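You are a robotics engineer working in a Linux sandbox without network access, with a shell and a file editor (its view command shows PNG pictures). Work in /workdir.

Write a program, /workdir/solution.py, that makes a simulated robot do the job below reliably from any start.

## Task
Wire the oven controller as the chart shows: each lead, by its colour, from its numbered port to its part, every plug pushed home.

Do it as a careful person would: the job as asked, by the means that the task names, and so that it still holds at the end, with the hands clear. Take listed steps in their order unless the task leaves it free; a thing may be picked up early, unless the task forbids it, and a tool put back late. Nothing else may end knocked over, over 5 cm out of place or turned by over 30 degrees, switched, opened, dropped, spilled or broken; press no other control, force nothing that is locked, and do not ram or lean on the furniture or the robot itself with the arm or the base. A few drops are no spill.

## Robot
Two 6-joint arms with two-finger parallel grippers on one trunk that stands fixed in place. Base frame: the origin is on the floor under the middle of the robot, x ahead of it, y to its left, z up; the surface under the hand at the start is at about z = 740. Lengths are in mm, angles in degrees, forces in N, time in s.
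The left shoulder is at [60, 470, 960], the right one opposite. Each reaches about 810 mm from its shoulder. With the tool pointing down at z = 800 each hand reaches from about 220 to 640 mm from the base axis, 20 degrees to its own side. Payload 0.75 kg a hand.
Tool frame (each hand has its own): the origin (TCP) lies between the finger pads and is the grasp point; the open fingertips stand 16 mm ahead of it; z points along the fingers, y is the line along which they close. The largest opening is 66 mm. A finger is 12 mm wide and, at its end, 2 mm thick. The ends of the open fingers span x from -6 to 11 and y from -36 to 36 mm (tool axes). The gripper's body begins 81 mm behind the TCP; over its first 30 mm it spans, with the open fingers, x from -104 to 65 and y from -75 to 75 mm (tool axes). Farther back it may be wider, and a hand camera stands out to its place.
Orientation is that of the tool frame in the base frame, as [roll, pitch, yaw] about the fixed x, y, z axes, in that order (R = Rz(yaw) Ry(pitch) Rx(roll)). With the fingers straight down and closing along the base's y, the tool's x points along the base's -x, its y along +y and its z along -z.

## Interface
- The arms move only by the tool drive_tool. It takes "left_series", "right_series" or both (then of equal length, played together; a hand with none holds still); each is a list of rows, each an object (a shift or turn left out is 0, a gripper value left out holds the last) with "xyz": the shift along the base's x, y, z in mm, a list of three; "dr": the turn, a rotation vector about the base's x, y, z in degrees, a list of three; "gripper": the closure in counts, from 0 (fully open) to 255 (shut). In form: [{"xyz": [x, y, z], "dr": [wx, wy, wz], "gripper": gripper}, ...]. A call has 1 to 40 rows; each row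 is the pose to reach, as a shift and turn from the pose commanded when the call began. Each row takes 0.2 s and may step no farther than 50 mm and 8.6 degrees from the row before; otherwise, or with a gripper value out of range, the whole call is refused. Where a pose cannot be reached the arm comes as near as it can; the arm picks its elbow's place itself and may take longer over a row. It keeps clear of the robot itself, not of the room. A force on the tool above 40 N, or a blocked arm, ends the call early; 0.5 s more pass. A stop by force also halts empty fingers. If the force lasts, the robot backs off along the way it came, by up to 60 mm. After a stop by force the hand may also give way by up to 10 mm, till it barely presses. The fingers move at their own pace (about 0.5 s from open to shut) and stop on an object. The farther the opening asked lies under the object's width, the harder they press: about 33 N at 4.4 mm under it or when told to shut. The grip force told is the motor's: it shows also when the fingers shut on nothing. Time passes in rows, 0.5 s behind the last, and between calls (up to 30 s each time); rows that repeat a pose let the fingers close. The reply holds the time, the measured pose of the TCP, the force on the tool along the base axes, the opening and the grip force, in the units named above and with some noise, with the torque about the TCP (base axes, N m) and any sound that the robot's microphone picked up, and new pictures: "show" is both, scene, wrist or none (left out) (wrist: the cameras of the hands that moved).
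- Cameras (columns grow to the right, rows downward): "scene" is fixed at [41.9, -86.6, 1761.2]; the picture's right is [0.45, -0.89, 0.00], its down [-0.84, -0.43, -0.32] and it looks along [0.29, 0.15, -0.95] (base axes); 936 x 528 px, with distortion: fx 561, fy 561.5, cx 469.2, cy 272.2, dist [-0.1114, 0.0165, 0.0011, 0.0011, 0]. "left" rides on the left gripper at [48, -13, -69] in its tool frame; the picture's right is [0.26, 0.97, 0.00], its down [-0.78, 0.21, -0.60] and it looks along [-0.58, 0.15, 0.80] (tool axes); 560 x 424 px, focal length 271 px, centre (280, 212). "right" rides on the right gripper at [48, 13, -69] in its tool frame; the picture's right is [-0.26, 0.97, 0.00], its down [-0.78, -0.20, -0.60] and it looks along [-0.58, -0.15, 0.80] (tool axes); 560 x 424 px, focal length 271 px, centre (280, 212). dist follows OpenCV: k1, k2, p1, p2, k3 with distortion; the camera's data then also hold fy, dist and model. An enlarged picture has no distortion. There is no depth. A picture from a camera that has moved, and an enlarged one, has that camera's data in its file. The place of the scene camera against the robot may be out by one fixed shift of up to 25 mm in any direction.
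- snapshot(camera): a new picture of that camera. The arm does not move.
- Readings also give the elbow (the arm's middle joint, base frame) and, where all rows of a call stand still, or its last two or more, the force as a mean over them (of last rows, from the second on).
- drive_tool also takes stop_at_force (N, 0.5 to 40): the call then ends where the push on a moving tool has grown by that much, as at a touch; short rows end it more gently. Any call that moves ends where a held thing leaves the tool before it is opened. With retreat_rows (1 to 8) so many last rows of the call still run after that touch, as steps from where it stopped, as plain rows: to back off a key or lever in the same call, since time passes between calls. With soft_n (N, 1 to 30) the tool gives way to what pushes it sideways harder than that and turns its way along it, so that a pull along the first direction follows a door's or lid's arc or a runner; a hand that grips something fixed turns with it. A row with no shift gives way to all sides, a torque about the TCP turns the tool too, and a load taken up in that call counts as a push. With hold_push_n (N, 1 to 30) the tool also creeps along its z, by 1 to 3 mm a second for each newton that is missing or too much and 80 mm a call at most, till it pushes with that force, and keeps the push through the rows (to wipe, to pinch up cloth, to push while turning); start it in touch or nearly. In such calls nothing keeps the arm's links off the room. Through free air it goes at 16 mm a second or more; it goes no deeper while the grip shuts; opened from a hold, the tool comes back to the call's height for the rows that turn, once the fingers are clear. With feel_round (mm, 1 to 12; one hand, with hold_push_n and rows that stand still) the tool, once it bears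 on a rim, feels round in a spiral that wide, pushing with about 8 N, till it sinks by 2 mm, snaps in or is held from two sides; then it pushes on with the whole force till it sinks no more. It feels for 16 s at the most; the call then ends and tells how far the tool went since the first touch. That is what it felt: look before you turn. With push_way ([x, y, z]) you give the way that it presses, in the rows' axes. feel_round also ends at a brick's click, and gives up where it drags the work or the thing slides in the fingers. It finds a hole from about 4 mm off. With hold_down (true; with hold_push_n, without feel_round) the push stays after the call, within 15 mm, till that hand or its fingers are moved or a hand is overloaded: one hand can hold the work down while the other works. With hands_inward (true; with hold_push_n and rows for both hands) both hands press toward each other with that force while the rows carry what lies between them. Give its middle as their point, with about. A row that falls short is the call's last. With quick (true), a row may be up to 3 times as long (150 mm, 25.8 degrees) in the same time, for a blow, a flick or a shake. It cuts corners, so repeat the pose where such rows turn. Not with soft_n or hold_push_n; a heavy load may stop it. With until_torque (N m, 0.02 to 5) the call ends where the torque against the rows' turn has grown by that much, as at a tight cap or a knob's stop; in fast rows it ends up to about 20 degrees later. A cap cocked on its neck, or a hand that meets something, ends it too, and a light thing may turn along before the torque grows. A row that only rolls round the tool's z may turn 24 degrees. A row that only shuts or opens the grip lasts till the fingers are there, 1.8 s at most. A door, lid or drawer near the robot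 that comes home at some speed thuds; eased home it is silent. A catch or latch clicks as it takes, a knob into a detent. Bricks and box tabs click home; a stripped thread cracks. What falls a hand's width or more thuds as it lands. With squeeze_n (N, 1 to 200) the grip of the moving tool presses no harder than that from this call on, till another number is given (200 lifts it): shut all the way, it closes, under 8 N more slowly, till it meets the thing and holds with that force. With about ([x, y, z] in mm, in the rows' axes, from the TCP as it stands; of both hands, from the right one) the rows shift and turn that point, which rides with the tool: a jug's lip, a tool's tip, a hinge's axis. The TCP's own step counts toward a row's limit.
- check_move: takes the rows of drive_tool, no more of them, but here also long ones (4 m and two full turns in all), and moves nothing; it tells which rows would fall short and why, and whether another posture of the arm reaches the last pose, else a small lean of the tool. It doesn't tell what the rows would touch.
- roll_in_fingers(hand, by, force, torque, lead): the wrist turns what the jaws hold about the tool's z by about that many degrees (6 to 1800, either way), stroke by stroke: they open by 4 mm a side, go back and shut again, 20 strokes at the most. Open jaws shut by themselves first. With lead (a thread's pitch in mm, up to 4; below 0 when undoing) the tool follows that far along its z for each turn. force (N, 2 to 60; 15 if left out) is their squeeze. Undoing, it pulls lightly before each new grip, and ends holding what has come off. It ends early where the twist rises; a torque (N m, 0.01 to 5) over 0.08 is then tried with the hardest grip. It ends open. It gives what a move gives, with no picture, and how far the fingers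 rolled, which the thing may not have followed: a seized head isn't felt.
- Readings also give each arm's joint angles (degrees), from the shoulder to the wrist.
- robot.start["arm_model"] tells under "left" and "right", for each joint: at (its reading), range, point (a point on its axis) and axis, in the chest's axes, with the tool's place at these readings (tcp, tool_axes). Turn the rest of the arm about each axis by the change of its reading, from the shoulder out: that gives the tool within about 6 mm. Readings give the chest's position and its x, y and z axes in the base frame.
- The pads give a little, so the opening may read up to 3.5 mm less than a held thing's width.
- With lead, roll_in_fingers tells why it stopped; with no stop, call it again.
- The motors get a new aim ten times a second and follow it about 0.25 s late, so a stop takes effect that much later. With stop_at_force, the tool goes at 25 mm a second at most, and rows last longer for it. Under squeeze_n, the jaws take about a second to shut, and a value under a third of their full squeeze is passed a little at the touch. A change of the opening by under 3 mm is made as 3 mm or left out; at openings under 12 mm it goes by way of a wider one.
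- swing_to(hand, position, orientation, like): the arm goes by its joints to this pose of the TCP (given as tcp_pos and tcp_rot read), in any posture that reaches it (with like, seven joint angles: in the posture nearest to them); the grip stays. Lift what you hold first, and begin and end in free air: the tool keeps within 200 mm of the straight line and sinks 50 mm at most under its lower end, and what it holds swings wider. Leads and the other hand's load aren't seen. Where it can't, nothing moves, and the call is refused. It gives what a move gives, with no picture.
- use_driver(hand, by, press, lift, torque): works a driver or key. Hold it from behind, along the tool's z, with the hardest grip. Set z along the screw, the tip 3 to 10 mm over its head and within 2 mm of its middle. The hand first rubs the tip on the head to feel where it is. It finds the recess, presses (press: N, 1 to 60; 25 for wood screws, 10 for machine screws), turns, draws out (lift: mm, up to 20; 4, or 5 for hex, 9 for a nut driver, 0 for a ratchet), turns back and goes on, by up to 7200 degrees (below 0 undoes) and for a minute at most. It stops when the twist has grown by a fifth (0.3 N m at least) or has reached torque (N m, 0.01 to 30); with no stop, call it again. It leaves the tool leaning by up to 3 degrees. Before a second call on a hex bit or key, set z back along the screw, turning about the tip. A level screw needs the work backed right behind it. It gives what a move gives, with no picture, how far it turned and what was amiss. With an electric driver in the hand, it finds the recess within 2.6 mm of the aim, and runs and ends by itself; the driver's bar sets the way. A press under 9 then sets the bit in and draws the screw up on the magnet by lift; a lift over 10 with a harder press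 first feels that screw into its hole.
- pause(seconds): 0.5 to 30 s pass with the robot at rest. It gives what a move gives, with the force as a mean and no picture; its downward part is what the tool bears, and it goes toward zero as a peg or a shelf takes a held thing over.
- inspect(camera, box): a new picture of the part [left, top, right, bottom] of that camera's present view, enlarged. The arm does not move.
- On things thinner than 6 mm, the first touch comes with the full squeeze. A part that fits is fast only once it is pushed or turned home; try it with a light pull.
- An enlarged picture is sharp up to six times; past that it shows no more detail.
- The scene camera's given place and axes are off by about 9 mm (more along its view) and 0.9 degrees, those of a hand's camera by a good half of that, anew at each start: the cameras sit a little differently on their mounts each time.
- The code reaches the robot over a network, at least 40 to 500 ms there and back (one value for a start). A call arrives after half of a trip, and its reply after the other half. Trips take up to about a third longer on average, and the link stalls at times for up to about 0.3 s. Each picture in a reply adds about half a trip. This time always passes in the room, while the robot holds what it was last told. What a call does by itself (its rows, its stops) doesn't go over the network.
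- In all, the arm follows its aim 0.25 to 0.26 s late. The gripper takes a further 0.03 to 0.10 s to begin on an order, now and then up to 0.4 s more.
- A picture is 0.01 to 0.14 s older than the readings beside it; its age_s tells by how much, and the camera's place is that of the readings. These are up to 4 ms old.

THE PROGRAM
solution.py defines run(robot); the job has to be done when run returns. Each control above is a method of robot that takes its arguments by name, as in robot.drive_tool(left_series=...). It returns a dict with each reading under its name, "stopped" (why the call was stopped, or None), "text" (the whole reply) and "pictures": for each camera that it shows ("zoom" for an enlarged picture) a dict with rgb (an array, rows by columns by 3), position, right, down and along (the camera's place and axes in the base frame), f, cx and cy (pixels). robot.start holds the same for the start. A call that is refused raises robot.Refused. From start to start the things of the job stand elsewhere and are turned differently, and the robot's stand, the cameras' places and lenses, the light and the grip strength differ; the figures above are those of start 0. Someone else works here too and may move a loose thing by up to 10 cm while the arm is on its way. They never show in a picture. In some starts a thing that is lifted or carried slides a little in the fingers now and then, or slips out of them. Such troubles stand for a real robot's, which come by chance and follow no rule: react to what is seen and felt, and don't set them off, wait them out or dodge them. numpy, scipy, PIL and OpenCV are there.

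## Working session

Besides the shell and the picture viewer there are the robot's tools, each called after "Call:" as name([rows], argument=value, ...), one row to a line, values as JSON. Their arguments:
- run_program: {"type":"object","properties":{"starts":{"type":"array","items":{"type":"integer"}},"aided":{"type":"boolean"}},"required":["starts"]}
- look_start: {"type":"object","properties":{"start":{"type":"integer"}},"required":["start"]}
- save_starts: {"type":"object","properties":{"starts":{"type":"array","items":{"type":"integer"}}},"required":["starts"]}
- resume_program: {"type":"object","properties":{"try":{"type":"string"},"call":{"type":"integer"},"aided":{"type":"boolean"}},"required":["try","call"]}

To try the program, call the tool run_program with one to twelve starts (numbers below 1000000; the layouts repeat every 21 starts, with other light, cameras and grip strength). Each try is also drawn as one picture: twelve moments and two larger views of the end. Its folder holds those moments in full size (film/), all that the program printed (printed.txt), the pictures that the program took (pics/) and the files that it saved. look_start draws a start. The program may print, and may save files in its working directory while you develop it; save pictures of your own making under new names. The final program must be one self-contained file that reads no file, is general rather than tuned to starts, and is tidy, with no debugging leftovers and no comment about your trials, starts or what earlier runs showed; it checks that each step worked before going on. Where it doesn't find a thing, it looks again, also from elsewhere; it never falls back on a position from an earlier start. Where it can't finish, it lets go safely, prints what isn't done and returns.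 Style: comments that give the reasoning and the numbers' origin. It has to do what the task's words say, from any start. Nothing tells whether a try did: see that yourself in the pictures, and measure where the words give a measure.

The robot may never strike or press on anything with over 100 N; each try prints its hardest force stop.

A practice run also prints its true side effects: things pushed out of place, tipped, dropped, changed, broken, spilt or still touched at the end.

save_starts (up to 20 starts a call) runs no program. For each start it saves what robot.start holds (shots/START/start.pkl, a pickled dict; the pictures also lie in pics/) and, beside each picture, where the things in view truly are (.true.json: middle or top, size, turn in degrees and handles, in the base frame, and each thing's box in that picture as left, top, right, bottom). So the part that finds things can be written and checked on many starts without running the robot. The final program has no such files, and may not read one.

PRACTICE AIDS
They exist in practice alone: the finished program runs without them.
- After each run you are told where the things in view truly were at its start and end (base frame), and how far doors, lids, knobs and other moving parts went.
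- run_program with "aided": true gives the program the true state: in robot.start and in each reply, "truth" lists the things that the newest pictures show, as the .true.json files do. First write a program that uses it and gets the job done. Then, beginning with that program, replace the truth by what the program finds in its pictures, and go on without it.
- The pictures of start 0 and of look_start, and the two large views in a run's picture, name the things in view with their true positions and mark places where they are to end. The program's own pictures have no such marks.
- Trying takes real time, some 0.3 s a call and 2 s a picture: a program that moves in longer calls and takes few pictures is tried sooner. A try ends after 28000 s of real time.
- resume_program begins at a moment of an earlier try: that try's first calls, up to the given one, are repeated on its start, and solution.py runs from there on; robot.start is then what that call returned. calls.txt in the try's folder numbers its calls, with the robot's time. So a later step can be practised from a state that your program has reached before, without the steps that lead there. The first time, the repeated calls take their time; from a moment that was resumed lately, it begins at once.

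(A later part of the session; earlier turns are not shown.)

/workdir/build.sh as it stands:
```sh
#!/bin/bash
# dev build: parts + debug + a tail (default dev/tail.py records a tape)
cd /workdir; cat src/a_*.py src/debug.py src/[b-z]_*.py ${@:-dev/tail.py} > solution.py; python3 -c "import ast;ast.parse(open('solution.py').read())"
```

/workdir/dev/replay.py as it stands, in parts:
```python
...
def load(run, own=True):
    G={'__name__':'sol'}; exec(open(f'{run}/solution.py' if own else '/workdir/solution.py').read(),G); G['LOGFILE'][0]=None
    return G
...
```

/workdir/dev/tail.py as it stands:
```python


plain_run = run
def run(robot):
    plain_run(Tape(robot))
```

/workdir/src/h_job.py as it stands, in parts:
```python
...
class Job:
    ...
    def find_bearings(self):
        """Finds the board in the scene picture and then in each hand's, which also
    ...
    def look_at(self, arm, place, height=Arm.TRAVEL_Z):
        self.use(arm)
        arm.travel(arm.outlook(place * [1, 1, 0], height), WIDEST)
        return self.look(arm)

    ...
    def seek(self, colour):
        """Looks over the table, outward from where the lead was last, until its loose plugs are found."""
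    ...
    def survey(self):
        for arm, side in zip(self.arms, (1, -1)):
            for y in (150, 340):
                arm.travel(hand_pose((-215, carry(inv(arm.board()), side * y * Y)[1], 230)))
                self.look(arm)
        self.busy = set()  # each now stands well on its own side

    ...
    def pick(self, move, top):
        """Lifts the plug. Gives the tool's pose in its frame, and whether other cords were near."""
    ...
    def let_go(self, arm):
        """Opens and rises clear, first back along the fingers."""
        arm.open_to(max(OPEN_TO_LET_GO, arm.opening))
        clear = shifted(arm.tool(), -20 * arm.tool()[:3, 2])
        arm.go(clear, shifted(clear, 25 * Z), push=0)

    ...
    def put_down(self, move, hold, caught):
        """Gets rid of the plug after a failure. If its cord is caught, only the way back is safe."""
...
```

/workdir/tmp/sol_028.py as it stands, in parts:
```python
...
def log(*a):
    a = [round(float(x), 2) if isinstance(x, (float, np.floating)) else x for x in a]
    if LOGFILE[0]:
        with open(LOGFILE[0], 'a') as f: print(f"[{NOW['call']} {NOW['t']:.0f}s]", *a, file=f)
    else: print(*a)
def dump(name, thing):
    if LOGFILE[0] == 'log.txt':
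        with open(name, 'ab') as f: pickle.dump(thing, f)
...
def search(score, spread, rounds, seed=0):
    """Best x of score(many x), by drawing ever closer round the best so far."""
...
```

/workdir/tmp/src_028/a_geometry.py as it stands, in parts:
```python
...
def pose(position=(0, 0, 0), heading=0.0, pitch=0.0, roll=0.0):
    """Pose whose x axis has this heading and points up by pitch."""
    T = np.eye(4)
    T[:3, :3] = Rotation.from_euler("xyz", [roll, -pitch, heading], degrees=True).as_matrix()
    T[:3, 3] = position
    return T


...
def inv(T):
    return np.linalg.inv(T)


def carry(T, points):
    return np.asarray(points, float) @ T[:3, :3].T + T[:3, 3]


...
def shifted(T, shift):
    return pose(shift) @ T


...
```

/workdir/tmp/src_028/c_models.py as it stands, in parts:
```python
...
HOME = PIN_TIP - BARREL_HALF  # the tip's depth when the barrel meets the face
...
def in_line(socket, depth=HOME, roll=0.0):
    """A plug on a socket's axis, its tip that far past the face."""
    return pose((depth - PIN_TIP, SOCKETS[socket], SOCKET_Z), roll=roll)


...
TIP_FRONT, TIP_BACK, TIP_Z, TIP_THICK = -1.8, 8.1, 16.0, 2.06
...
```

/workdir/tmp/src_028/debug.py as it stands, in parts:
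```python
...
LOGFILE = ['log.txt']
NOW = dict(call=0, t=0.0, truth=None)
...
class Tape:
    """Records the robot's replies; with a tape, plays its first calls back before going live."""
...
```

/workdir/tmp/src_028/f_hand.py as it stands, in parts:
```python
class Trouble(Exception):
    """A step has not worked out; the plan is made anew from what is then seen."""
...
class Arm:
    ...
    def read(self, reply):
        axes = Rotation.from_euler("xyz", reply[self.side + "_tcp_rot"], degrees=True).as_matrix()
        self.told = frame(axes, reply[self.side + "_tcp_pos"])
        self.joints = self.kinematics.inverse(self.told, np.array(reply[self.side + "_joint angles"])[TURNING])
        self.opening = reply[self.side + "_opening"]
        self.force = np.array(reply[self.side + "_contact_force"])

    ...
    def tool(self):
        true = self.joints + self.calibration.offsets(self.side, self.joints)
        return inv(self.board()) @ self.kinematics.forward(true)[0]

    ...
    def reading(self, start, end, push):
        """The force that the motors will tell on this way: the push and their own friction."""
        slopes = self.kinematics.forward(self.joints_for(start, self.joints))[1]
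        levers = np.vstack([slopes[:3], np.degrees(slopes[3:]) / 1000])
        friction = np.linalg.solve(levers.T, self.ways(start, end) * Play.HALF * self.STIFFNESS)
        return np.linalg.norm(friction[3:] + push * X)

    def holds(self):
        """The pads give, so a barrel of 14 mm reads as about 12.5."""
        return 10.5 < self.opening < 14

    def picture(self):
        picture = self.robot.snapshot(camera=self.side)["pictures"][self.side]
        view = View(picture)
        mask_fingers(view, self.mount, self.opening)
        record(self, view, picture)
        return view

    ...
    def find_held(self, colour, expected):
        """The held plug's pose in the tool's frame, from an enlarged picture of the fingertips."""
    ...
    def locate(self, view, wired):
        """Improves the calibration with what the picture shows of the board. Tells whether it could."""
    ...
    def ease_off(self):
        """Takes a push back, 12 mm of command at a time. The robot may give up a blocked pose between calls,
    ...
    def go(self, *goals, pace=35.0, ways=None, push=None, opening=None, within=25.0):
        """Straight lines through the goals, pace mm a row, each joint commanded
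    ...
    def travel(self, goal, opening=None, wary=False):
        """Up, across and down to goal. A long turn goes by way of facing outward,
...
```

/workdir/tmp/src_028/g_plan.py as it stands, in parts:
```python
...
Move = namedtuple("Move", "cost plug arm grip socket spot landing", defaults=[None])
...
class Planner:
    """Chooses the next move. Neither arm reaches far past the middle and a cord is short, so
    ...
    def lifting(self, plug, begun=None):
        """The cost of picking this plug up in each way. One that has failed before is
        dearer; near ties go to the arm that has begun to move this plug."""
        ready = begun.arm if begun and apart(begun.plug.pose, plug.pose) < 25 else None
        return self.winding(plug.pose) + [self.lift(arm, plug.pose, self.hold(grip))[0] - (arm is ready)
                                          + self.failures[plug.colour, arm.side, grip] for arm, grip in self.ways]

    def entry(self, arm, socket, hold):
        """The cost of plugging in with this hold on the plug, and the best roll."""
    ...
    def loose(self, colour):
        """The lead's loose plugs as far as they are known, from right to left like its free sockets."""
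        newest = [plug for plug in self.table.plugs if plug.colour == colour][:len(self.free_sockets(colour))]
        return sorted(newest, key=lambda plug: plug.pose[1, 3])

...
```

```bash
cd /workdir; cat dev/tail_resume.py; cat tmp/tail_r.py; ls dev
```

```text
def resume(robot, run_name, wired, doubt=None):
    first = packed(read_tape(f'/workdir/runs/{run_name}/tape00.pkl')[0][2], lambda b: cv2.imdecode(b, 1))
    t = Tape(robot)
    start = dict(first); start.update({k: v for k, v in t.start.items() if k != 'pictures'}); start['pictures'] = {}
    for cam in ('scene', 'left', 'right'):
        r = t.snapshot(camera=cam); start['pictures'][cam] = r['pictures'][cam]
        start.update({k: v for k, v in r.items() if k != 'pictures'})
    t.start = start
    job = Job(t)
    try:
        job.find_bearings()
        job.wired.update(wired); job.snapped.update(wired)
        job.chart = {"blue": ("port 1", "GAS"), "green": ("port 2", "FONTE"), "red": ("port 3", "FAISCA"), "yellow": ("port 4", "SONDA"), "white": ("port 5", "ALARME")}
        job.survey()
        job.planner = Planner(job.arms, job.table, job.chart, job.wired)
        if doubt:
            job.snapped.discard(doubt)
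            try: job.secure(doubt, job.nearest_arm(SOCKETS[doubt]))
            except Trouble as t: log("TROUBLE", t)
        job.work()
    except Trouble as trouble:
        print("Giving up:", trouble)
    job.finish()
def run(robot):
    resume(robot, '024_start81', {'port 1':'blue','GAS':'blue','port 4':'yellow','SONDA':'yellow'}, 'port 4')
board0.py
common.py
core0.py
desync.py
ed.py
ends.py
fing0.py
held_data.py
held_test.py
hover_data.py
hover_t.py
kin0.py
leads.py
moves.sh
old_e_hand.py
pics.py
play_data.py
play_fit.py
play_fit2.py
plot.py
plug0.py
push.py
reach.py
replay.py
seats.py
show.sh
summary.py
survey_data.py
survey_show.py
t1.py
t10.py
t11.py
t12.py
t13.py
t14.py
t15.py
t16.py
t17.py
t18.py
t19.py
t2.py
t20.py
t21.py
t22.py
t23.py
t24.py
t25.py
t26.py
t27.py
t28.py
t29.py
t3.py
t30.py
t31.py
t32.py
t33.py
t34.py
t35.py
t36.py
t37.py
t38.py
t39.py
t4.py
t40.py
t41.py
t42.py
t43.py
t44.py
t45.py
t46.py
t47.py
t48.py
t5.py
t50.py
t51.py
t52.py
t53.py
t54.py
t55.py
t56.py
t57.py
t58.py
t59.py
t6.py
t7.py
t8.py
t9.py
tail.py
tail_resume.py
texts.py
truth.py
txt.py
x1.py
x2.py
x3.py
x4.py
x5.py
x6.py
x_hoist.py
```

```bash
cd /workdir
cat > dev/pushstat.py <<'EOF'
import re,glob,sys,collections,numpy as np
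P=[]
for run in sorted(sum((glob.glob(f'runs/{p}_*') for p in sys.argv[1:]),[])):
    cur=None; side=None; entry=None
    for l in open(run+'/log.txt'):
        m=re.search(r'send (\w+) .* q \[([^\]]*)\]',l)
        if m:
            side=m[1]; q=np.array(m[2].split(),float)
            if cur and 'stopped' in l: cur['stop']=True
        m=re.search(r'entry (.*) (\S+) (\S+)$',l)
        if m: entry=(m[1],float(m[2]),int(m[3]))
        m=re.search(r'\[(\d+) .*swing \((.*), (.*)\) (\S+)',l)
        if m: cur=dict(run=run[5:],n=int(m[1]),side=side,q=q,entry=entry,swing=(float(m[2]),float(m[3])),pred=float(m[4]),rows=[],stop=False,snap=False); P.append(cur); entry=None
        m=re.search(r'PUSH (\S+) \[([^\]]*)\] 0 (\S+) \[([^\]]*)\]',l)
        if m: cur['rows'].append([float(m[1]),*map(float,m[2].split()),*map(float,m[4].split())]); cur['snap']|=m[3]=='snap'
        if 'seat' in l: cur=None
import pickle; pickle.dump(P,open('tmp/pushes.pkl','wb'))
G=collections.defaultdict(list)
for p in P:
    if p['entry'] and p['rows'] and max(r[1] for r in p['rows'])>10: G[p['entry'][0],p['side'],'far' if abs(p['q'][0])>48 else 'near'].append(p)
for k in sorted(G):
    v=G[k]; f=[max(r[0] for r in p['rows']) for p in v]; F=[max(np.linalg.norm(r[4:]) for r in p['rows']) for p in v]
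    print(k,len(v),'fail',sum(not p['snap'] for p in v),'force',np.percentile(f,[50,90]).round(),'read',np.percentile(F,[50,90]).round(),collections.Counter(p['swing'] for p in v).most_common(2))
EOF
python3 dev/pushstat.py 020 022 024 027 028
```

```text
('ALARME', 'right', 'near') 52 fail 1 force [19. 23.] read [25. 28.] [((0.5, 0.42), 31), ((0.25, 0.42), 13)]
('FAISCA', 'right', 'near') 52 fail 0 force [17. 22.] read [22. 28.] [((0.25, 0.42), 14), ((0.5, 0.2), 13)]
('FONTE', 'left', 'near') 50 fail 0 force [19. 24.] read [26. 32.] [((0.0, 0.42), 15), ((-0.5, 0.42), 15)]
('GAS', 'right', 'far') 5 fail 0 force [17. 25.] read [26. 32.] [((0.25, 0.2), 4), ((0.25, 0.42), 1)]
('GAS', 'right', 'near') 47 fail 0 force [18. 25.] read [22. 30.] [((0.5, 0.0), 18), ((0.25, 0.42), 15)]
('SONDA', 'left', 'near') 52 fail 1 force [16. 21.] read [22. 28.] [((-0.5, 0.0), 22), ((-0.5, 0.2), 11)]
('port 1', 'left', 'far') 24 fail 0 force [21. 27.] read [25. 32.] [((0.0, 0.42), 20), ((-0.25, 0.2), 4)]
('port 1', 'left', 'near') 28 fail 0 force [19. 25.] read [25. 34.] [((-0.25, 0.2), 12), ((-0.25, 0.42), 9)]
('port 2', 'left', 'far') 32 fail 0 force [18. 28.] read [25. 31.] [((-0.25, 0.2), 16), ((0.0, 0.42), 9)]
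('port 2', 'left', 'near') 18 fail 0 force [18. 22.] read [22. 27.] [((-0.25, 0.2), 14), ((-0.5, 0.0), 4)]
('port 3', 'left', 'far') 35 fail 4 force [20. 33.] read [29. 38.] [((-0.25, 0.0), 16), ((-0.25, 0.2), 11)]
('port 3', 'left', 'near') 15 fail 1 force [18. 26.] read [27. 33.] [((-0.25, 0.2), 13), ((-0.25, 0.42), 2)]
('port 3', 'right', 'far') 3 fail 1 force [20. 24.] read [25. 32.] [((0.25, 0.2), 2), ((0.25, 0.0), 1)]
('port 4', 'left', 'far') 18 fail 2 force [19. 29.] read [28. 33.] [((-0.25, 0.2), 8), ((0.0, 0.42), 5)]
('port 4', 'left', 'near') 3 fail 1 force [19. 24.] read [25. 25.] [((-0.25, 0.2), 2), ((0.0, 0.42), 1)]
('port 4', 'right', 'far') 32 fail 2 force [19. 27.] read [25. 34.] [((0.25, 0.0), 17), ((0.25, 0.2), 8)]
('port 5', 'left', 'far') 15 fail 4 force [22. 28.] read [30. 32.] [((-0.5, 0.0), 7), ((0.0, 0.42), 4)]
('port 5', 'right', 'far') 34 fail 2 force [21. 27.] read [27. 35.] [((0.25, 0.2), 18), ((0.0, 0.42), 9)]
('port 5', 'right', 'near') 3 fail 0 force [23. 26.] read [30. 37.] [((0.25, 0.42), 2), ((0.25, 0.2), 1)]
```

```bash
cd /workdir; cat > dev/x_push.py <<'EOF'


def push2(self, arm, socket, mouth, hold, mode, step=3.0):
    pads = carry(hold, ((TIP_FRONT + TIP_BACK) / 2, 0, TIP_Z - 4))[0] * X
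    def depth():
        return carry(inv(mouth) @ arm.tool() @ inv(hold), pads)[0] - pads[0]
    def tool_at(deep, swing, twist=0, aside=(0, 0)):
        roll, pitch = np.multiply(swing, max(0, deep - 13))
        return mouth @ pose(deep * X + pads + (0, *aside), pitch=pitch, roll=roll + twist) @ pose(-pads) @ hold
    swing = min(product((0, -0.25, 0.25, -0.5, 0.5), (0, 0.2, 0.42)), key=lambda swing: (
        arm.reading(tool_at(20, swing), tool_at(HOME, swing), 20) + 4 * abs(swing[0]) + 12 * swing[1]))
    turn_way = min((-1, 1), key=lambda s: arm.reading(tool_at(20, swing), tool_at(21, swing, 3 * s), 20))
    def go_to(deep, force=None, twist=0, aside=(0, 0), stuck=False):
        ways = arm.ways(tool_at(deep, swing, twist), tool_at(deep + 10 if deep > 13 else deep - 10, swing, twist + 10 * turn_way * stuck))
        return arm.go(tool_at(deep, swing, twist, aside), ways=ways if deep > 13 else -ways, push=force)
    for short in (11, 6, 2):
        go_to(-short)
    force, twist, aside, stuck, k, snap, rows, ref = 0.0, 0, np.zeros(2), False, 0, False, [], None
    for _ in range(30):
        before = depth()
        reply = go_to(before + step, force, twist, aside, stuck and 'B' in mode)
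        dev = (arm.tool() - tool_at(depth(), swing, twist))[1:3, 3]
        log('PUSH', force, np.r_[depth(), dev], 0, reply.get('heard'), arm.force, twist, aside)
        rows.append((force, np.linalg.norm(arm.force)))
        if "snap" in (reply.get("heard") or ""):
            snap = True
            break
        if reply["stopped"] or depth() > HOME + 4 or force > 36 or depth() < min(5, before + 1) and force > 7:
            break
        force = max(0, force + 1.2 * (before + step - depth()))
        stuck = depth() > 15 and depth() < before + 1.5
        k += stuck
        if 'B' in mode and stuck: twist += 1.5 * turn_way
        if 'C' in mode and depth() > 12: aside = np.clip(aside - 1.5 * dev, -7, 7)
        if 'D' in mode: aside = np.array([(5, 0), (0, 5), (-5, 0), (0, -5)][k % 4]) * stuck
        if 'U' in mode: aside = np.array([0, 4.0]) * (depth() > 15)
    log('RESULT', mode, socket[-1], arm.side, int(snap), int(bool(reply['stopped'])), *np.max(rows, 0), depth())
    if not reply["stopped"]:
        arm.ease_off()
    d = depth()
    for pull in range(0, 41, 4):
        arm.go(tool_at(d - 8, (0, 0)), push=-pull)
        d = depth()
        if d < 8 or not arm.holds(): break
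    if not arm.holds() or d >= 8: raise Trouble('lost it')
    arm.go(shifted(mouth, -22 * X) @ hold, push=0)

def bench(job, arm, modes):
    pl = job.planner
    for colour in ('blue', 'white', 'yellow'):
        job.seek(colour)
        options = [(c + abs(p.pose[1, 3]) / 100, i, g) for i, p in enumerate(pl.loose(colour)) for c, (a, g) in zip(pl.lifting(p), pl.ways) if a is arm and g in ((25, 0), (30, 0))]
        if min(options)[0] < 6: break
    else: return
    _, i, grip = min(options)
    top = job.look_at(arm, pl.loose(colour)[i].pose[:3, 3])
    move = Move(0, pl.loose(colour)[i], arm, grip, None, None)
    hold, _ = job.pick(move, top); held = hold
    for rep in range(2):
        for socket in ('port 3', 'port 4'):
            if not np.isfinite(pl.entry(arm, socket, hold)[0]): continue
            arm.travel(in_line(socket, -22, pl.entry(arm, socket, hold)[1]) @ hold)
            for mode in job.random.permutation(modes):
                held = inv(arm.find_held(colour, inv(held)))
                if abs(held[0, 3]) > 12: raise Trouble('slid')
                cost, roll = pl.entry(arm, socket, held)
                if not np.isfinite(cost): raise Trouble('shifted')
                mouth = in_line(socket, 0, roll)
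                arm.go(shifted(mouth, -16 * X) @ held)
                arm.locate(arm.picture(), job.wired)
                push2(job, arm, socket, mouth, held, mode)
    job.put_down(move, hold, False)

def run(robot):
    job = Job(Tape(robot)); job.find_bearings(); job.survey()
    job.chart = {"blue": ("port 1", "GAS"), "green": ("port 2", "FONTE"), "red": ("port 3", "FAISCA"), "yellow": ("port 4", "SONDA"), "white": ("port 5", "ALARME")}
    job.planner = Planner(job.arms, job.table, job.chart, job.wired)
    for arm in job.arms:
        try: bench(job, arm, ['A', 'B', 'C', 'D', 'U'])
        except Trouble as t: log('TROUBLE', t); print(t); job.let_go(arm)
EOF
./build.sh dev/x_push.py
```

```text
(no output)
```

Call:
run_program(starts=[133,129,138,128], aided=true)

```text
start 133: the program ran to its end; ended at 179 s after 165 calls; force stops 6, the hardest at 40 N; side effects: none; picture: runs/029_start133/film.png
truly, at the start (base frame, mm): red lead middle [317.0, 230.0, 743.0]; red plug middle [413.0, 319.0, 747.0], turned -58.0 degrees; red plug middle [440.0, 275.0, 747.0], turned -58.0 degrees; white lead middle [299.0, 86.0, 744.0]; white plug middle [402.0, 170.0, 747.0], turned -62.0 degrees; white plug middle [426.0, 124.0, 747.0], turned -61.0 degrees; blue lead middle [264.0, 104.0, 744.0]; blue plug middle [390.0, 57.0, 747.0], turned -121.0 degrees; blue plug middle [357.0, 19.0, 747.0], turned -121.0 degrees; yellow lead middle [322.0, -140.0, 743.0]; yellow plug middle [451.0, -169.0, 747.0], turned -114.0 degrees; yellow plug middle [430.0, -216.0, 747.0], turned -114.0 degrees; green lead middle [293.0, -333.0, 743.0]; green plug middle [414.0, -285.0, 747.0], turned -80.0 degrees; green plug middle [423.0, -336.0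, 747.0], turned -80.0 degrees
truly, at the end (base frame, mm): red lead middle [317.0, 230.0, 743.0]; red plug middle [413.0, 319.0, 747.0], turned -58.0 degrees; red plug middle [440.0, 275.0, 747.0], turned -58.0 degrees; white lead middle [302.0, 80.0, 744.0]; white plug middle [402.0, 169.0, 747.0], turned -60.0 degrees; white plug middle [426.0, 124.0, 747.0], turned -60.0 degrees; blue lead middle [292.0, 79.0, 745.0]; blue plug middle [395.0, 57.0, 747.0], turned -125.0 degrees; blue plug middle [425.0, 26.0, 747.0], turned -103.0 degrees; yellow lead middle [322.0, -140.0, 743.0]; yellow plug middle [451.0, -169.0, 747.0], turned -114.0 degrees; yellow plug middle [430.0, -216.0, 747.0], turned -114.0 degrees; green lead middle [293.0, -333.0, 743.0]; green plug middle [414.0, -285.0, 747.0], turned -80.0 degrees; green plug middle [423.0, -336.0, 747.0], turned -80.0 degrees; wiring chart middle [815.0, 152.0, 873.0], turned -88.0 degrees
shifted
shifted

start 129: the program ran to its end; ended at 674 s after 475 calls; force stops 16, the hardest at 48 N; side effects: none; picture: runs/029_start129/film.png
truly, at the start (base frame, mm): red lead middle [323.0, 383.0, 743.0]; red plug middle [453.0, 390.0, 747.0], turned -98.0 degrees; red plug middle [446.0, 339.0, 747.0], turned -98.0 degrees; white lead middle [321.0, 132.0, 743.0]; white plug middle [423.0, 207.0, 747.0], turned -62.0 degrees; white plug middle [452.0, 171.0, 747.0], turned -67.0 degrees; blue lead middle [281.0, 3.0, 743.0]; blue plug middle [407.0, -4.0, 747.0], turned -106.0 degrees; blue plug middle [402.0, -57.0, 747.0], turned -106.0 degrees; yellow lead middle [323.0, -122.0, 743.0]; yellow plug middle [454.0, -144.0, 747.0], turned -111.0 degrees; yellow plug middle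 [435.0, -192.0, 747.0], turned -111.0 degrees; green lead middle [306.0, -307.0, 743.0]; green plug middle [436.0, -307.0, 747.0], turned -102.0 degrees; green plug middle [426.0, -358.0, 747.0], turned -102.0 degrees
truly, at the end (base frame, mm): red lead middle [323.0, 383.0, 743.0]; red plug middle [453.0, 390.0, 747.0], turned -98.0 degrees; red plug middle [446.0, 339.0, 747.0], turned -98.0 degrees; white lead middle [320.0, 134.0, 743.0]; white plug middle [423.0, 207.0, 747.0], turned -62.0 degrees; white plug middle [452.0, 171.0, 747.0], turned -66.0 degrees; blue lead middle [338.0, -45.0, 759.0]; blue plug middle [484.0, 20.0, 780.0], turned -90.0 degrees; blue plug middle [419.0, -49.0, 747.0], turned -106.0 degrees; yellow lead middle [322.0, -122.0, 743.0]; yellow plug middle [454.0, -144.0, 747.0], turned -110.0 degrees; yellow plug middle [435.0, -192.0, 747.0], turned -111.0 degrees; green lead middle [306.0, -307.0, 743.0]; green plug middle [436.0, -307.0, 747.0], turned -102.0 degrees; green plug middle [426.0, -358.0, 747.0], turned -102.0 degrees; wiring chart middle [767.0, 79.0, 873.0], turned -81.0 degrees
lost it
the right hand was held back

start 138: the program ran to its end; ended at 236 s after 209 calls; force stops 7, the hardest at 40 N; side effects: none; picture: runs/029_start138/film.png
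truly, at the start (base frame, mm): red lead middle [256.0, 330.0, 743.0]; red plug middle [380.0, 371.0, 747.0], turned -83.0 degrees; red plug middle [386.0, 319.0, 747.0], turned -83.0 degrees; white lead middle [291.0, 125.0, 743.0]; white plug middle [422.0, 139.0, 747.0], turned -95.0 degrees; white plug middle [418.0, 88.0, 747.0], turned -95.0 degrees; blue lead middle [288.0, -129.0, 745.0]; blue plug middle [393.0, -45.0, 747.0], turned -64.0 degrees; blue plug middle [412.0, -99.0, 747.0], turned -63.0 degrees; yellow lead middle [315.0, -217.0, 743.0]; yellow plug middle [449.0, -186.0, 747.0], turned -89.0 degrees; yellow plug middle [441.0, -239.0, 747.0], turned -85.0 degrees; green lead middle [315.0, -259.0, 745.0]; green plug middle [438.0, -303.0, 747.0], turned -122.0 degrees; green plug middle [409.0, -347.0, 747.0], turned -122.0 degrees
truly, at the end (base frame, mm): red lead middle [256.0, 330.0, 743.0]; red plug middle [380.0, 371.0, 747.0], turned -83.0 degrees; red plug middle [386.0, 319.0, 747.0], turned -83.0 degrees; white lead middle [291.0, 125.0, 743.0]; white plug middle [422.0, 139.0, 747.0], turned -95.0 degrees; white plug middle [418.0, 88.0, 747.0], turned -95.0 degrees; blue lead middle [322.0, -98.0, 744.0]; blue plug middle [445.0, -29.0, 747.0], turned -75.0 degrees; blue plug middle [441.0, -93.0, 747.0], turned -62.0 degrees; yellow lead middle [315.0, -216.0, 743.0]; yellow plug middle [449.0, -186.0, 747.0], turned -89.0 degrees; yellow plug middle [442.0, -238.0, 747.0], turned -89.0 degrees; green lead middle [324.0, -242.0, 746.0]; wiring chart middle [776.0, 12.0, 873.0], turned -102.0 degrees
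shifted
shifted

start 128: the program ran to its end; ended at 637 s after 465 calls; force stops 26, the hardest at 58 N; side effects: none; picture: runs/029_start128/film.png
truly, at the start (base frame, mm): red lead middle [336.0, 285.0, 743.0]; red plug middle [442.0, 362.0, 747.0], turned -66.0 degrees; red plug middle [463.0, 315.0, 747.0], turned -66.0 degrees; white lead middle [301.0, 149.0, 743.0]; white plug middle [433.0, 143.0, 747.0], turned -104.0 degrees; white plug middle [421.0, 92.0, 747.0], turned -104.0 degrees; blue lead middle [323.0, -70.0, 743.0]; blue plug middle [444.0, -26.0, 747.0], turned -79.0 degrees; blue plug middle [455.0, -76.0, 747.0], turned -84.0 degrees; yellow lead middle [363.0, -197.0, 744.0]; yellow plug middle [495.0, -194.0, 747.0], turned -99.0 degrees; yellow plug middle [487.0, -245.0, 747.0], turned -101.0 degrees; green lead middle [326.0, -288.0, 744.0]; green plug middle [447.0, -333.0, 747.0], turned -120.0 degrees; green plug middle [422.0, -378.0, 747.0], turned -120.0 degrees; wiring chart middle [774.0, 94.0, 873.0], turned -91.0 degrees
truly, at the end (base frame, mm): red lead middle [336.0, 285.0, 743.0]; red plug middle [442.0, 362.0, 747.0], turned -66.0 degrees; red plug middle [463.0, 315.0, 747.0], turned -66.0 degrees; white lead middle [301.0, 149.0, 743.0]; blue lead middle [377.0, -29.0, 757.0]; blue plug middle [534.0, 20.0, 780.0], turned -90.0 degrees; blue plug middle [469.0, -74.0, 747.0], turned -102.0 degrees; yellow lead middle [363.0, -197.0, 744.0]; yellow plug middle [495.0, -194.0, 747.0], turned -99.0 degrees; yellow plug middle [487.0, -245.0, 747.0], turned -101.0 degrees; green lead middle [326.0, -288.0, 744.0]; green plug middle [447.0, -333.0, 747.0], turned -120.0 degrees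; green plug middle [422.0, -378.0, 747.0], turned -120.0 degrees; wiring chart middle [774.0, 94.0, 873.0], turned -91.0 degrees
lost it
the right hand was held back
```

```bash
cd /workdir; grep -h RESULT runs/029_*/log.txt; grep -E "PUSH|send|barrel|RESULT" runs/029_start133/log.txt | sed -n '28,75p' | sed -E 's/  +/ /g; s/\[ /[/g; s/ q \[[^]]*\] lag \[[^]]*\]//' | cut -c1-130
```

```text
[43 51s] RESULT A 3 left 1 0 21.86 25.25 32.79
[76 87s] RESULT B 3 left 1 0 21.91 37.96 34.17
[111 126s] RESULT U 3 left 1 0 19.98 25.24 31.23
[147 164s] RESULT C 3 left 1 1 30.71 27.9 31.74
[44 50s] RESULT B 3 left 1 0 19.69 26.18 31.53
[74 82s] RESULT D 3 left 1 0 23.08 36.47 31.33
[106 115s] RESULT U 3 left 1 0 16.91 23.97 31.24
[138 149s] RESULT A 3 left 1 0 16.48 21.36 31.15
[42 47s] RESULT A 3 left 1 0 22.73 33.47 31.53
[74 79s] RESULT B 3 left 1 0 17.94 20.0 30.99
[124 138s] RESULT B 3 right 1 0 19.33 29.7 32.06
[153 167s] RESULT C 3 right 1 0 16.73 22.91 31.38
[44 53s] RESULT B 3 left 1 0 20.42 22.34 32.63
[88 106s] RESULT D 3 right 0 1 13.6 21.43 20.04
[112 132s] RESULT U 3 right 0 1 34.19 35.09 25.32
[136 157s] RESULT B 3 right 1 0 16.25 26.76 30.64
[171 195s] RESULT C 3 right 0 1 29.18 23.8 24.1
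[197 222s] RESULT A 3 right 1 0 18.04 24.37 32.06
[31 36s] PUSH 0 [10.46 -0.48 -0.17] 0 None [-14.5 15.6 4.2] 0 [0. 0.]
[32 37s] send left 2 [-33.96 2.98 52.49] F [1.6 -8.8 -3.9] 12.5 
[32 37s] PUSH 2.52 [11.27 -0.02 -0.08] 0 None [1.6 -8.8 -3.9] 0 [0. 0.]
[33 38s] send left 2 [-32.72 3.2 52.58] F [-1.1 -7.8 -3.6] 12.5 
[33 38s] PUSH 5.15 [12.56 0.2 0.01] 0 None [-1.1 -7.8 -3.6] 0 [0. 0.]
[34 39s] send left 2 [-29.95 3.93 53.26] F [-5.9 -1.7 -1.8] 12.5 
[34 39s] PUSH 7.21 [15.44 0.81 0.74] 0 None [-5.9 -1.7 -1.8] 0 [0. 0.]
[35 40s] send left 2 [-26.98 3.68 53.49] F [-4. -5. 2.3] 12.5 
[35 40s] PUSH 7.35 [18.55 0.39 1.04] 0 None [-4. -5. 2.3] 0 [0. 0.]
[36 41s] send left 2 [-25.6 3.56 52.27] F [-9.4 -2.7 11.6] 12.5 
[36 41s] PUSH 7.22 [20.05 0.19 -0.15] 0 None [-9.4 -2.7 11.6] 0 [0. 0.]
[37 42s] send left 2 [-25.55 3.58 52.07] F [-13.5 1.5 12.5] 12.5 
[37 42s] PUSH 9.01 [20.13 0.21 -0.34] 0 None [-13.5 1.5 12.5] 0 [0. 0.]
[38 43s] send left 2 [-25.52 3.8 52.08] F [-13.5 -2.1 11.9] 12.5 
[38 43s] PUSH 12.52 [20.19 0.42 -0.33] 0 None [-13.5 -2.1 11.9] 0 [0. 0.]
[39 44s] send left 2 [-25.09 3.8 51.26] F [-18.1 -2.7 13.3] 12.8 
[39 44s] PUSH 16.05 [20.63 0.4 -1.14] 0 None [-18.1 -2.7 13.3] 0 [0. 0.]
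[40 45s] send left 2 [-25.09 4. 51.15] F [-30.2 10.2 10.2] 12.5 
[40 45s] PUSH 19.12 [20.62 0.6 -1.24] 0 None [-30.2 10.2 10.2] 0 [0. 0.]
[41 46s] send left 2 [-19.1 5.32 52.31] F [-21.6 3. 2.9] 12.8 
[41 46s] PUSH 22.73 [26.77 1.6 0.07] 0 None [-21.6 3. 2.9] 0 [0. 0.]
[42 47s] send left 2 [-14.5 5.07 51.76] F [-15.4 -2.3 6.4] 12.8 heard: snap
[42 47s] PUSH 18.96 [31.53 1.11 -0.35] 0 snap [-15.4 -2.3 6.4] 0 [0. 0.]
[42 47s] RESULT A 3 left 1 0 22.73 33.47 31.53
[43 48s] send left 2 [-14.46 4.68 51.76] F [-11. -1. 5.9] 12.5 
[44 49s] send left 2 [-14.9 4.21 52.08] F [-2.9 3.9 0.6] 12.5 
[45 50s] send left 2 [-15.09 3.7 53.26] F [2.7 3.7 -3.5] 12.5 
[46 51s] send left 2 [-15.27 3.76 53.67] F [21.2 -10.2 -17.3] 12.8 
[47 52s] send left 2 [-15.38 3.55 53.76] F [29.6 -17.5 -17.4] 12.8 
[48 53s] send left 2 [-20.82 3.76 53.61] F [-12.6 13.1 0.8] 12.5 stopped in row 2 (left hand): the force on the tool passed its li
[49 54s] send left 2 [-24.21 2.18 53.45] F [21.8 -6. -2.2] 12.5 
[50 55s] send left 2 [-31.1 1.56 52.3 ] F [22.9 -5.6 0.6] 12.5 
[51 56s] send left 2 [-74.49 -18.42 40.96] F [8.2 -12.6 -4. ] 12.8 heard: pop
[52 57s] send left 2 [-63.11 4.38 47.52] F [8.8 -14.7 -6.7] 12.8 
[53 57s] barrel blue [1.36 0.29 9.62] [-0.91 0. 0.68 1.51 -2.57] 60 0.71
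[53 57s] barrel blue [0 0 0] [1.28 0.19 -0.73 1.69 4.44] 44 0.52
[54 59s] send left 3 [-54.65 1.83 49.63] F [-10.4 12.7 1.8] 12.8 
[56 60s] send left 2 [-54.93 2.87 48.39] F [-0.7 -0.5 1.3] 12.8 
[57 61s] send left 2 [-50.74 2.76 52.68] F [-10.6 13.5 1.9] 12.8 
[58 62s] send left 2 [-46.71 3.4 53.57] F [-9.8 11.8 2. ] 12.8 
[59 63s] send left 2 [-44.43 2.76 52.77] F [-10.7 13.3 3. ] 12.8 
[59 63s] PUSH 0.0 [-0.35 -0.08 0.83] 0 None [-10.7 13.3 3. ] 0 [0. 0.]
[60 64s] send left 2 [-41.9 4.01 52.99] F [-11. 12.1 1.2] 12.8 
[60 64s] PUSH 0.88 [2.17 1.17 1.04] 0 None [-11. 12.1 1.2] 0 [0. 0.]
[61 65s] send left 2 [-39.73 3.57 51.99] F [-11.7 12. 1.6] 12.8 
[61 65s] PUSH 1.45 [4.32 0.73 0.05] 0 None [-11.7 12. 1.6] 0 [0. 0.]
[62 66s] send left 2 [-36.43 3.88 52.19] F [-11.6 11.6 1.9] 12.5 
[62 66s] PUSH 2.46 [7.69 1.04 0.25] 0 None [-11.6 11.6 1.9] 0 [0. 0.]
```

```bash
cd /workdir; python3 dev/pushstat.py 028 >/dev/null; python3 - <<'EOF'
import pickle
for p in pickle.load(open('/workdir/tmp/pushes.pkl','rb')):
    if not p['snap'] or max(r[0] for r in p['rows'])>29: print(p['run'],p['n'],p['side'],p['entry'],p['swing'],p['snap'],p['stop'],max(r[0] for r in p['rows']))
EOF
cat > dev/grab.py <<'EOF'
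# replays a tape offline and saves the state at the start of the pushes that begin after these calls
import sys,pickle,os
sol,run,calls=sys.argv[1],sys.argv[2],list(map(int,sys.argv[3:]))
exec(open(sol).read()); LOGFILE[0]='/dev/null'
plain=Job.push
def hook(self,arm,*args):
    if NOW['call'] in calls:
        robot,arm.robot=arm.robot,None; fv,arm.first_view=arm.first_view,None
        pickle.dump((arm,args),open(f"tmp/push_{run}_{NOW['call']}.pkl",'wb')); print('saved',run,NOW['call'])
        arm.robot,arm.first_view=robot,fv
    if NOW['call']>=max(calls): os._exit(0)
    return plain(self,arm,*args)
Job.push=hook
plain_run(Tape(None,f'runs/{run}/tape.pkl',max(calls)+1))
EOF
head -3 runs/028_start129/calls.txt; sed -n '487,490p' runs/028_start129/calls.txt | cut -c1-150
```

```text
028_start128 756 right ('port 4', 1.94, 14) (0.25, 0.2) True False 31.15
028_start129 488 right ('port 4', 0.65, 7) (0.25, 0.0) False True 34.71
028_start129 516 right None (0.25, 0.0) False True 20.73
028_start129 533 right None (0.25, 0.0) False True 38.15
028_start129 550 right None (0.25, 0.0) False True 34.24
028_start129 593 left ('port 4', 1.93, -14) (-0.25, 0.0) False True 32.77
028_start129 867 left ('port 3', 0.69, -7) (-0.25, 0.0) True True 36.62
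028_start133 453 left ('port 3', 0.62, -7) (-0.25, 0.0) False True 21.3
028_start133 477 left None (-0.25, 0.0) False True 18.22
028_start133 493 left None (-0.25, 0.0) False True 21.39
028_start133 508 left None (-0.25, 0.0) False True 21.64
028_start133 595 right ('port 3', 2.32, 14) (0.25, 0.0) False True 25.41
028_start133 622 left None (-0.25, 0.0) False True 21.34
028_start133 642 left None (-0.25, 0.0) False False 21.57
028_start133 947 left ('port 2', 0.2, 0) (-0.25, 0.0) True True 33.67
028_start138 1156 left ('port 3', 0.62, -7) (-0.25, 0.0) False True 34.39
028_start138 1184 left None (-0.25, 0.0) False True 30.78
028_start138 1203 left None (-0.25, 0.0) True False 29.25
028_start140 368 left ('port 1', 0.2, -7) (-0.25, 0.2) True False 29.24
028_start143 331 left ('port 1', 0.1, 0) (0.0, 0.42) True False 29.06
028_start145 633 left ('port 5', 1.48, -7) (0.0, 0.42) False True 20.01
1 0.9 s snapshot
2 1.8 s snapshot
3 3.7 s drive_tool
487 700.4 s drive_tool
488 700.5 s snapshot
489 701.8 s drive_tool
490 702.8 s drive_tool
```

```bash
cd /workdir; (OMP_NUM_THREADS=1 timeout 570 python3 dev/grab.py tmp/sol_028.py 028_start129 488 516 593 867 > tmp/g1.txt 2>&1 &  OMP_NUM_THREADS=1 timeout 570 python3 dev/grab.py tmp/sol_028.py 028_start133 453 477 595 947 > tmp/g2.txt 2>&1; wait); cat tmp/g1.txt tmp/g2.txt; ls tmp/push_*
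```

```text
Traceback (most recent call last):
  File "/workdir/dev/grab.py", line 14, in <module>
    plain_run(Tape(None,f'runs/{run}/tape.pkl',max(calls)+1))
              ~~~~^^^^^^^^^^^^^^^^^^^^^^^^^^^^^^^^^^^^^^^^^^
  File "<string>", line 127, in __init__
  File "<string>", line 134, in call
TapeEnd: end
Traceback (most recent call last):
  File "/workdir/dev/grab.py", line 14, in <module>
    plain_run(Tape(None,f'runs/{run}/tape.pkl',max(calls)+1))
              ~~~~^^^^^^^^^^^^^^^^^^^^^^^^^^^^^^^^^^^^^^^^^^
  File "<string>", line 127, in __init__
  File "<string>", line 134, in call
TapeEnd: end
ls: cannot access 'tmp/push_*': No such file or directory
```

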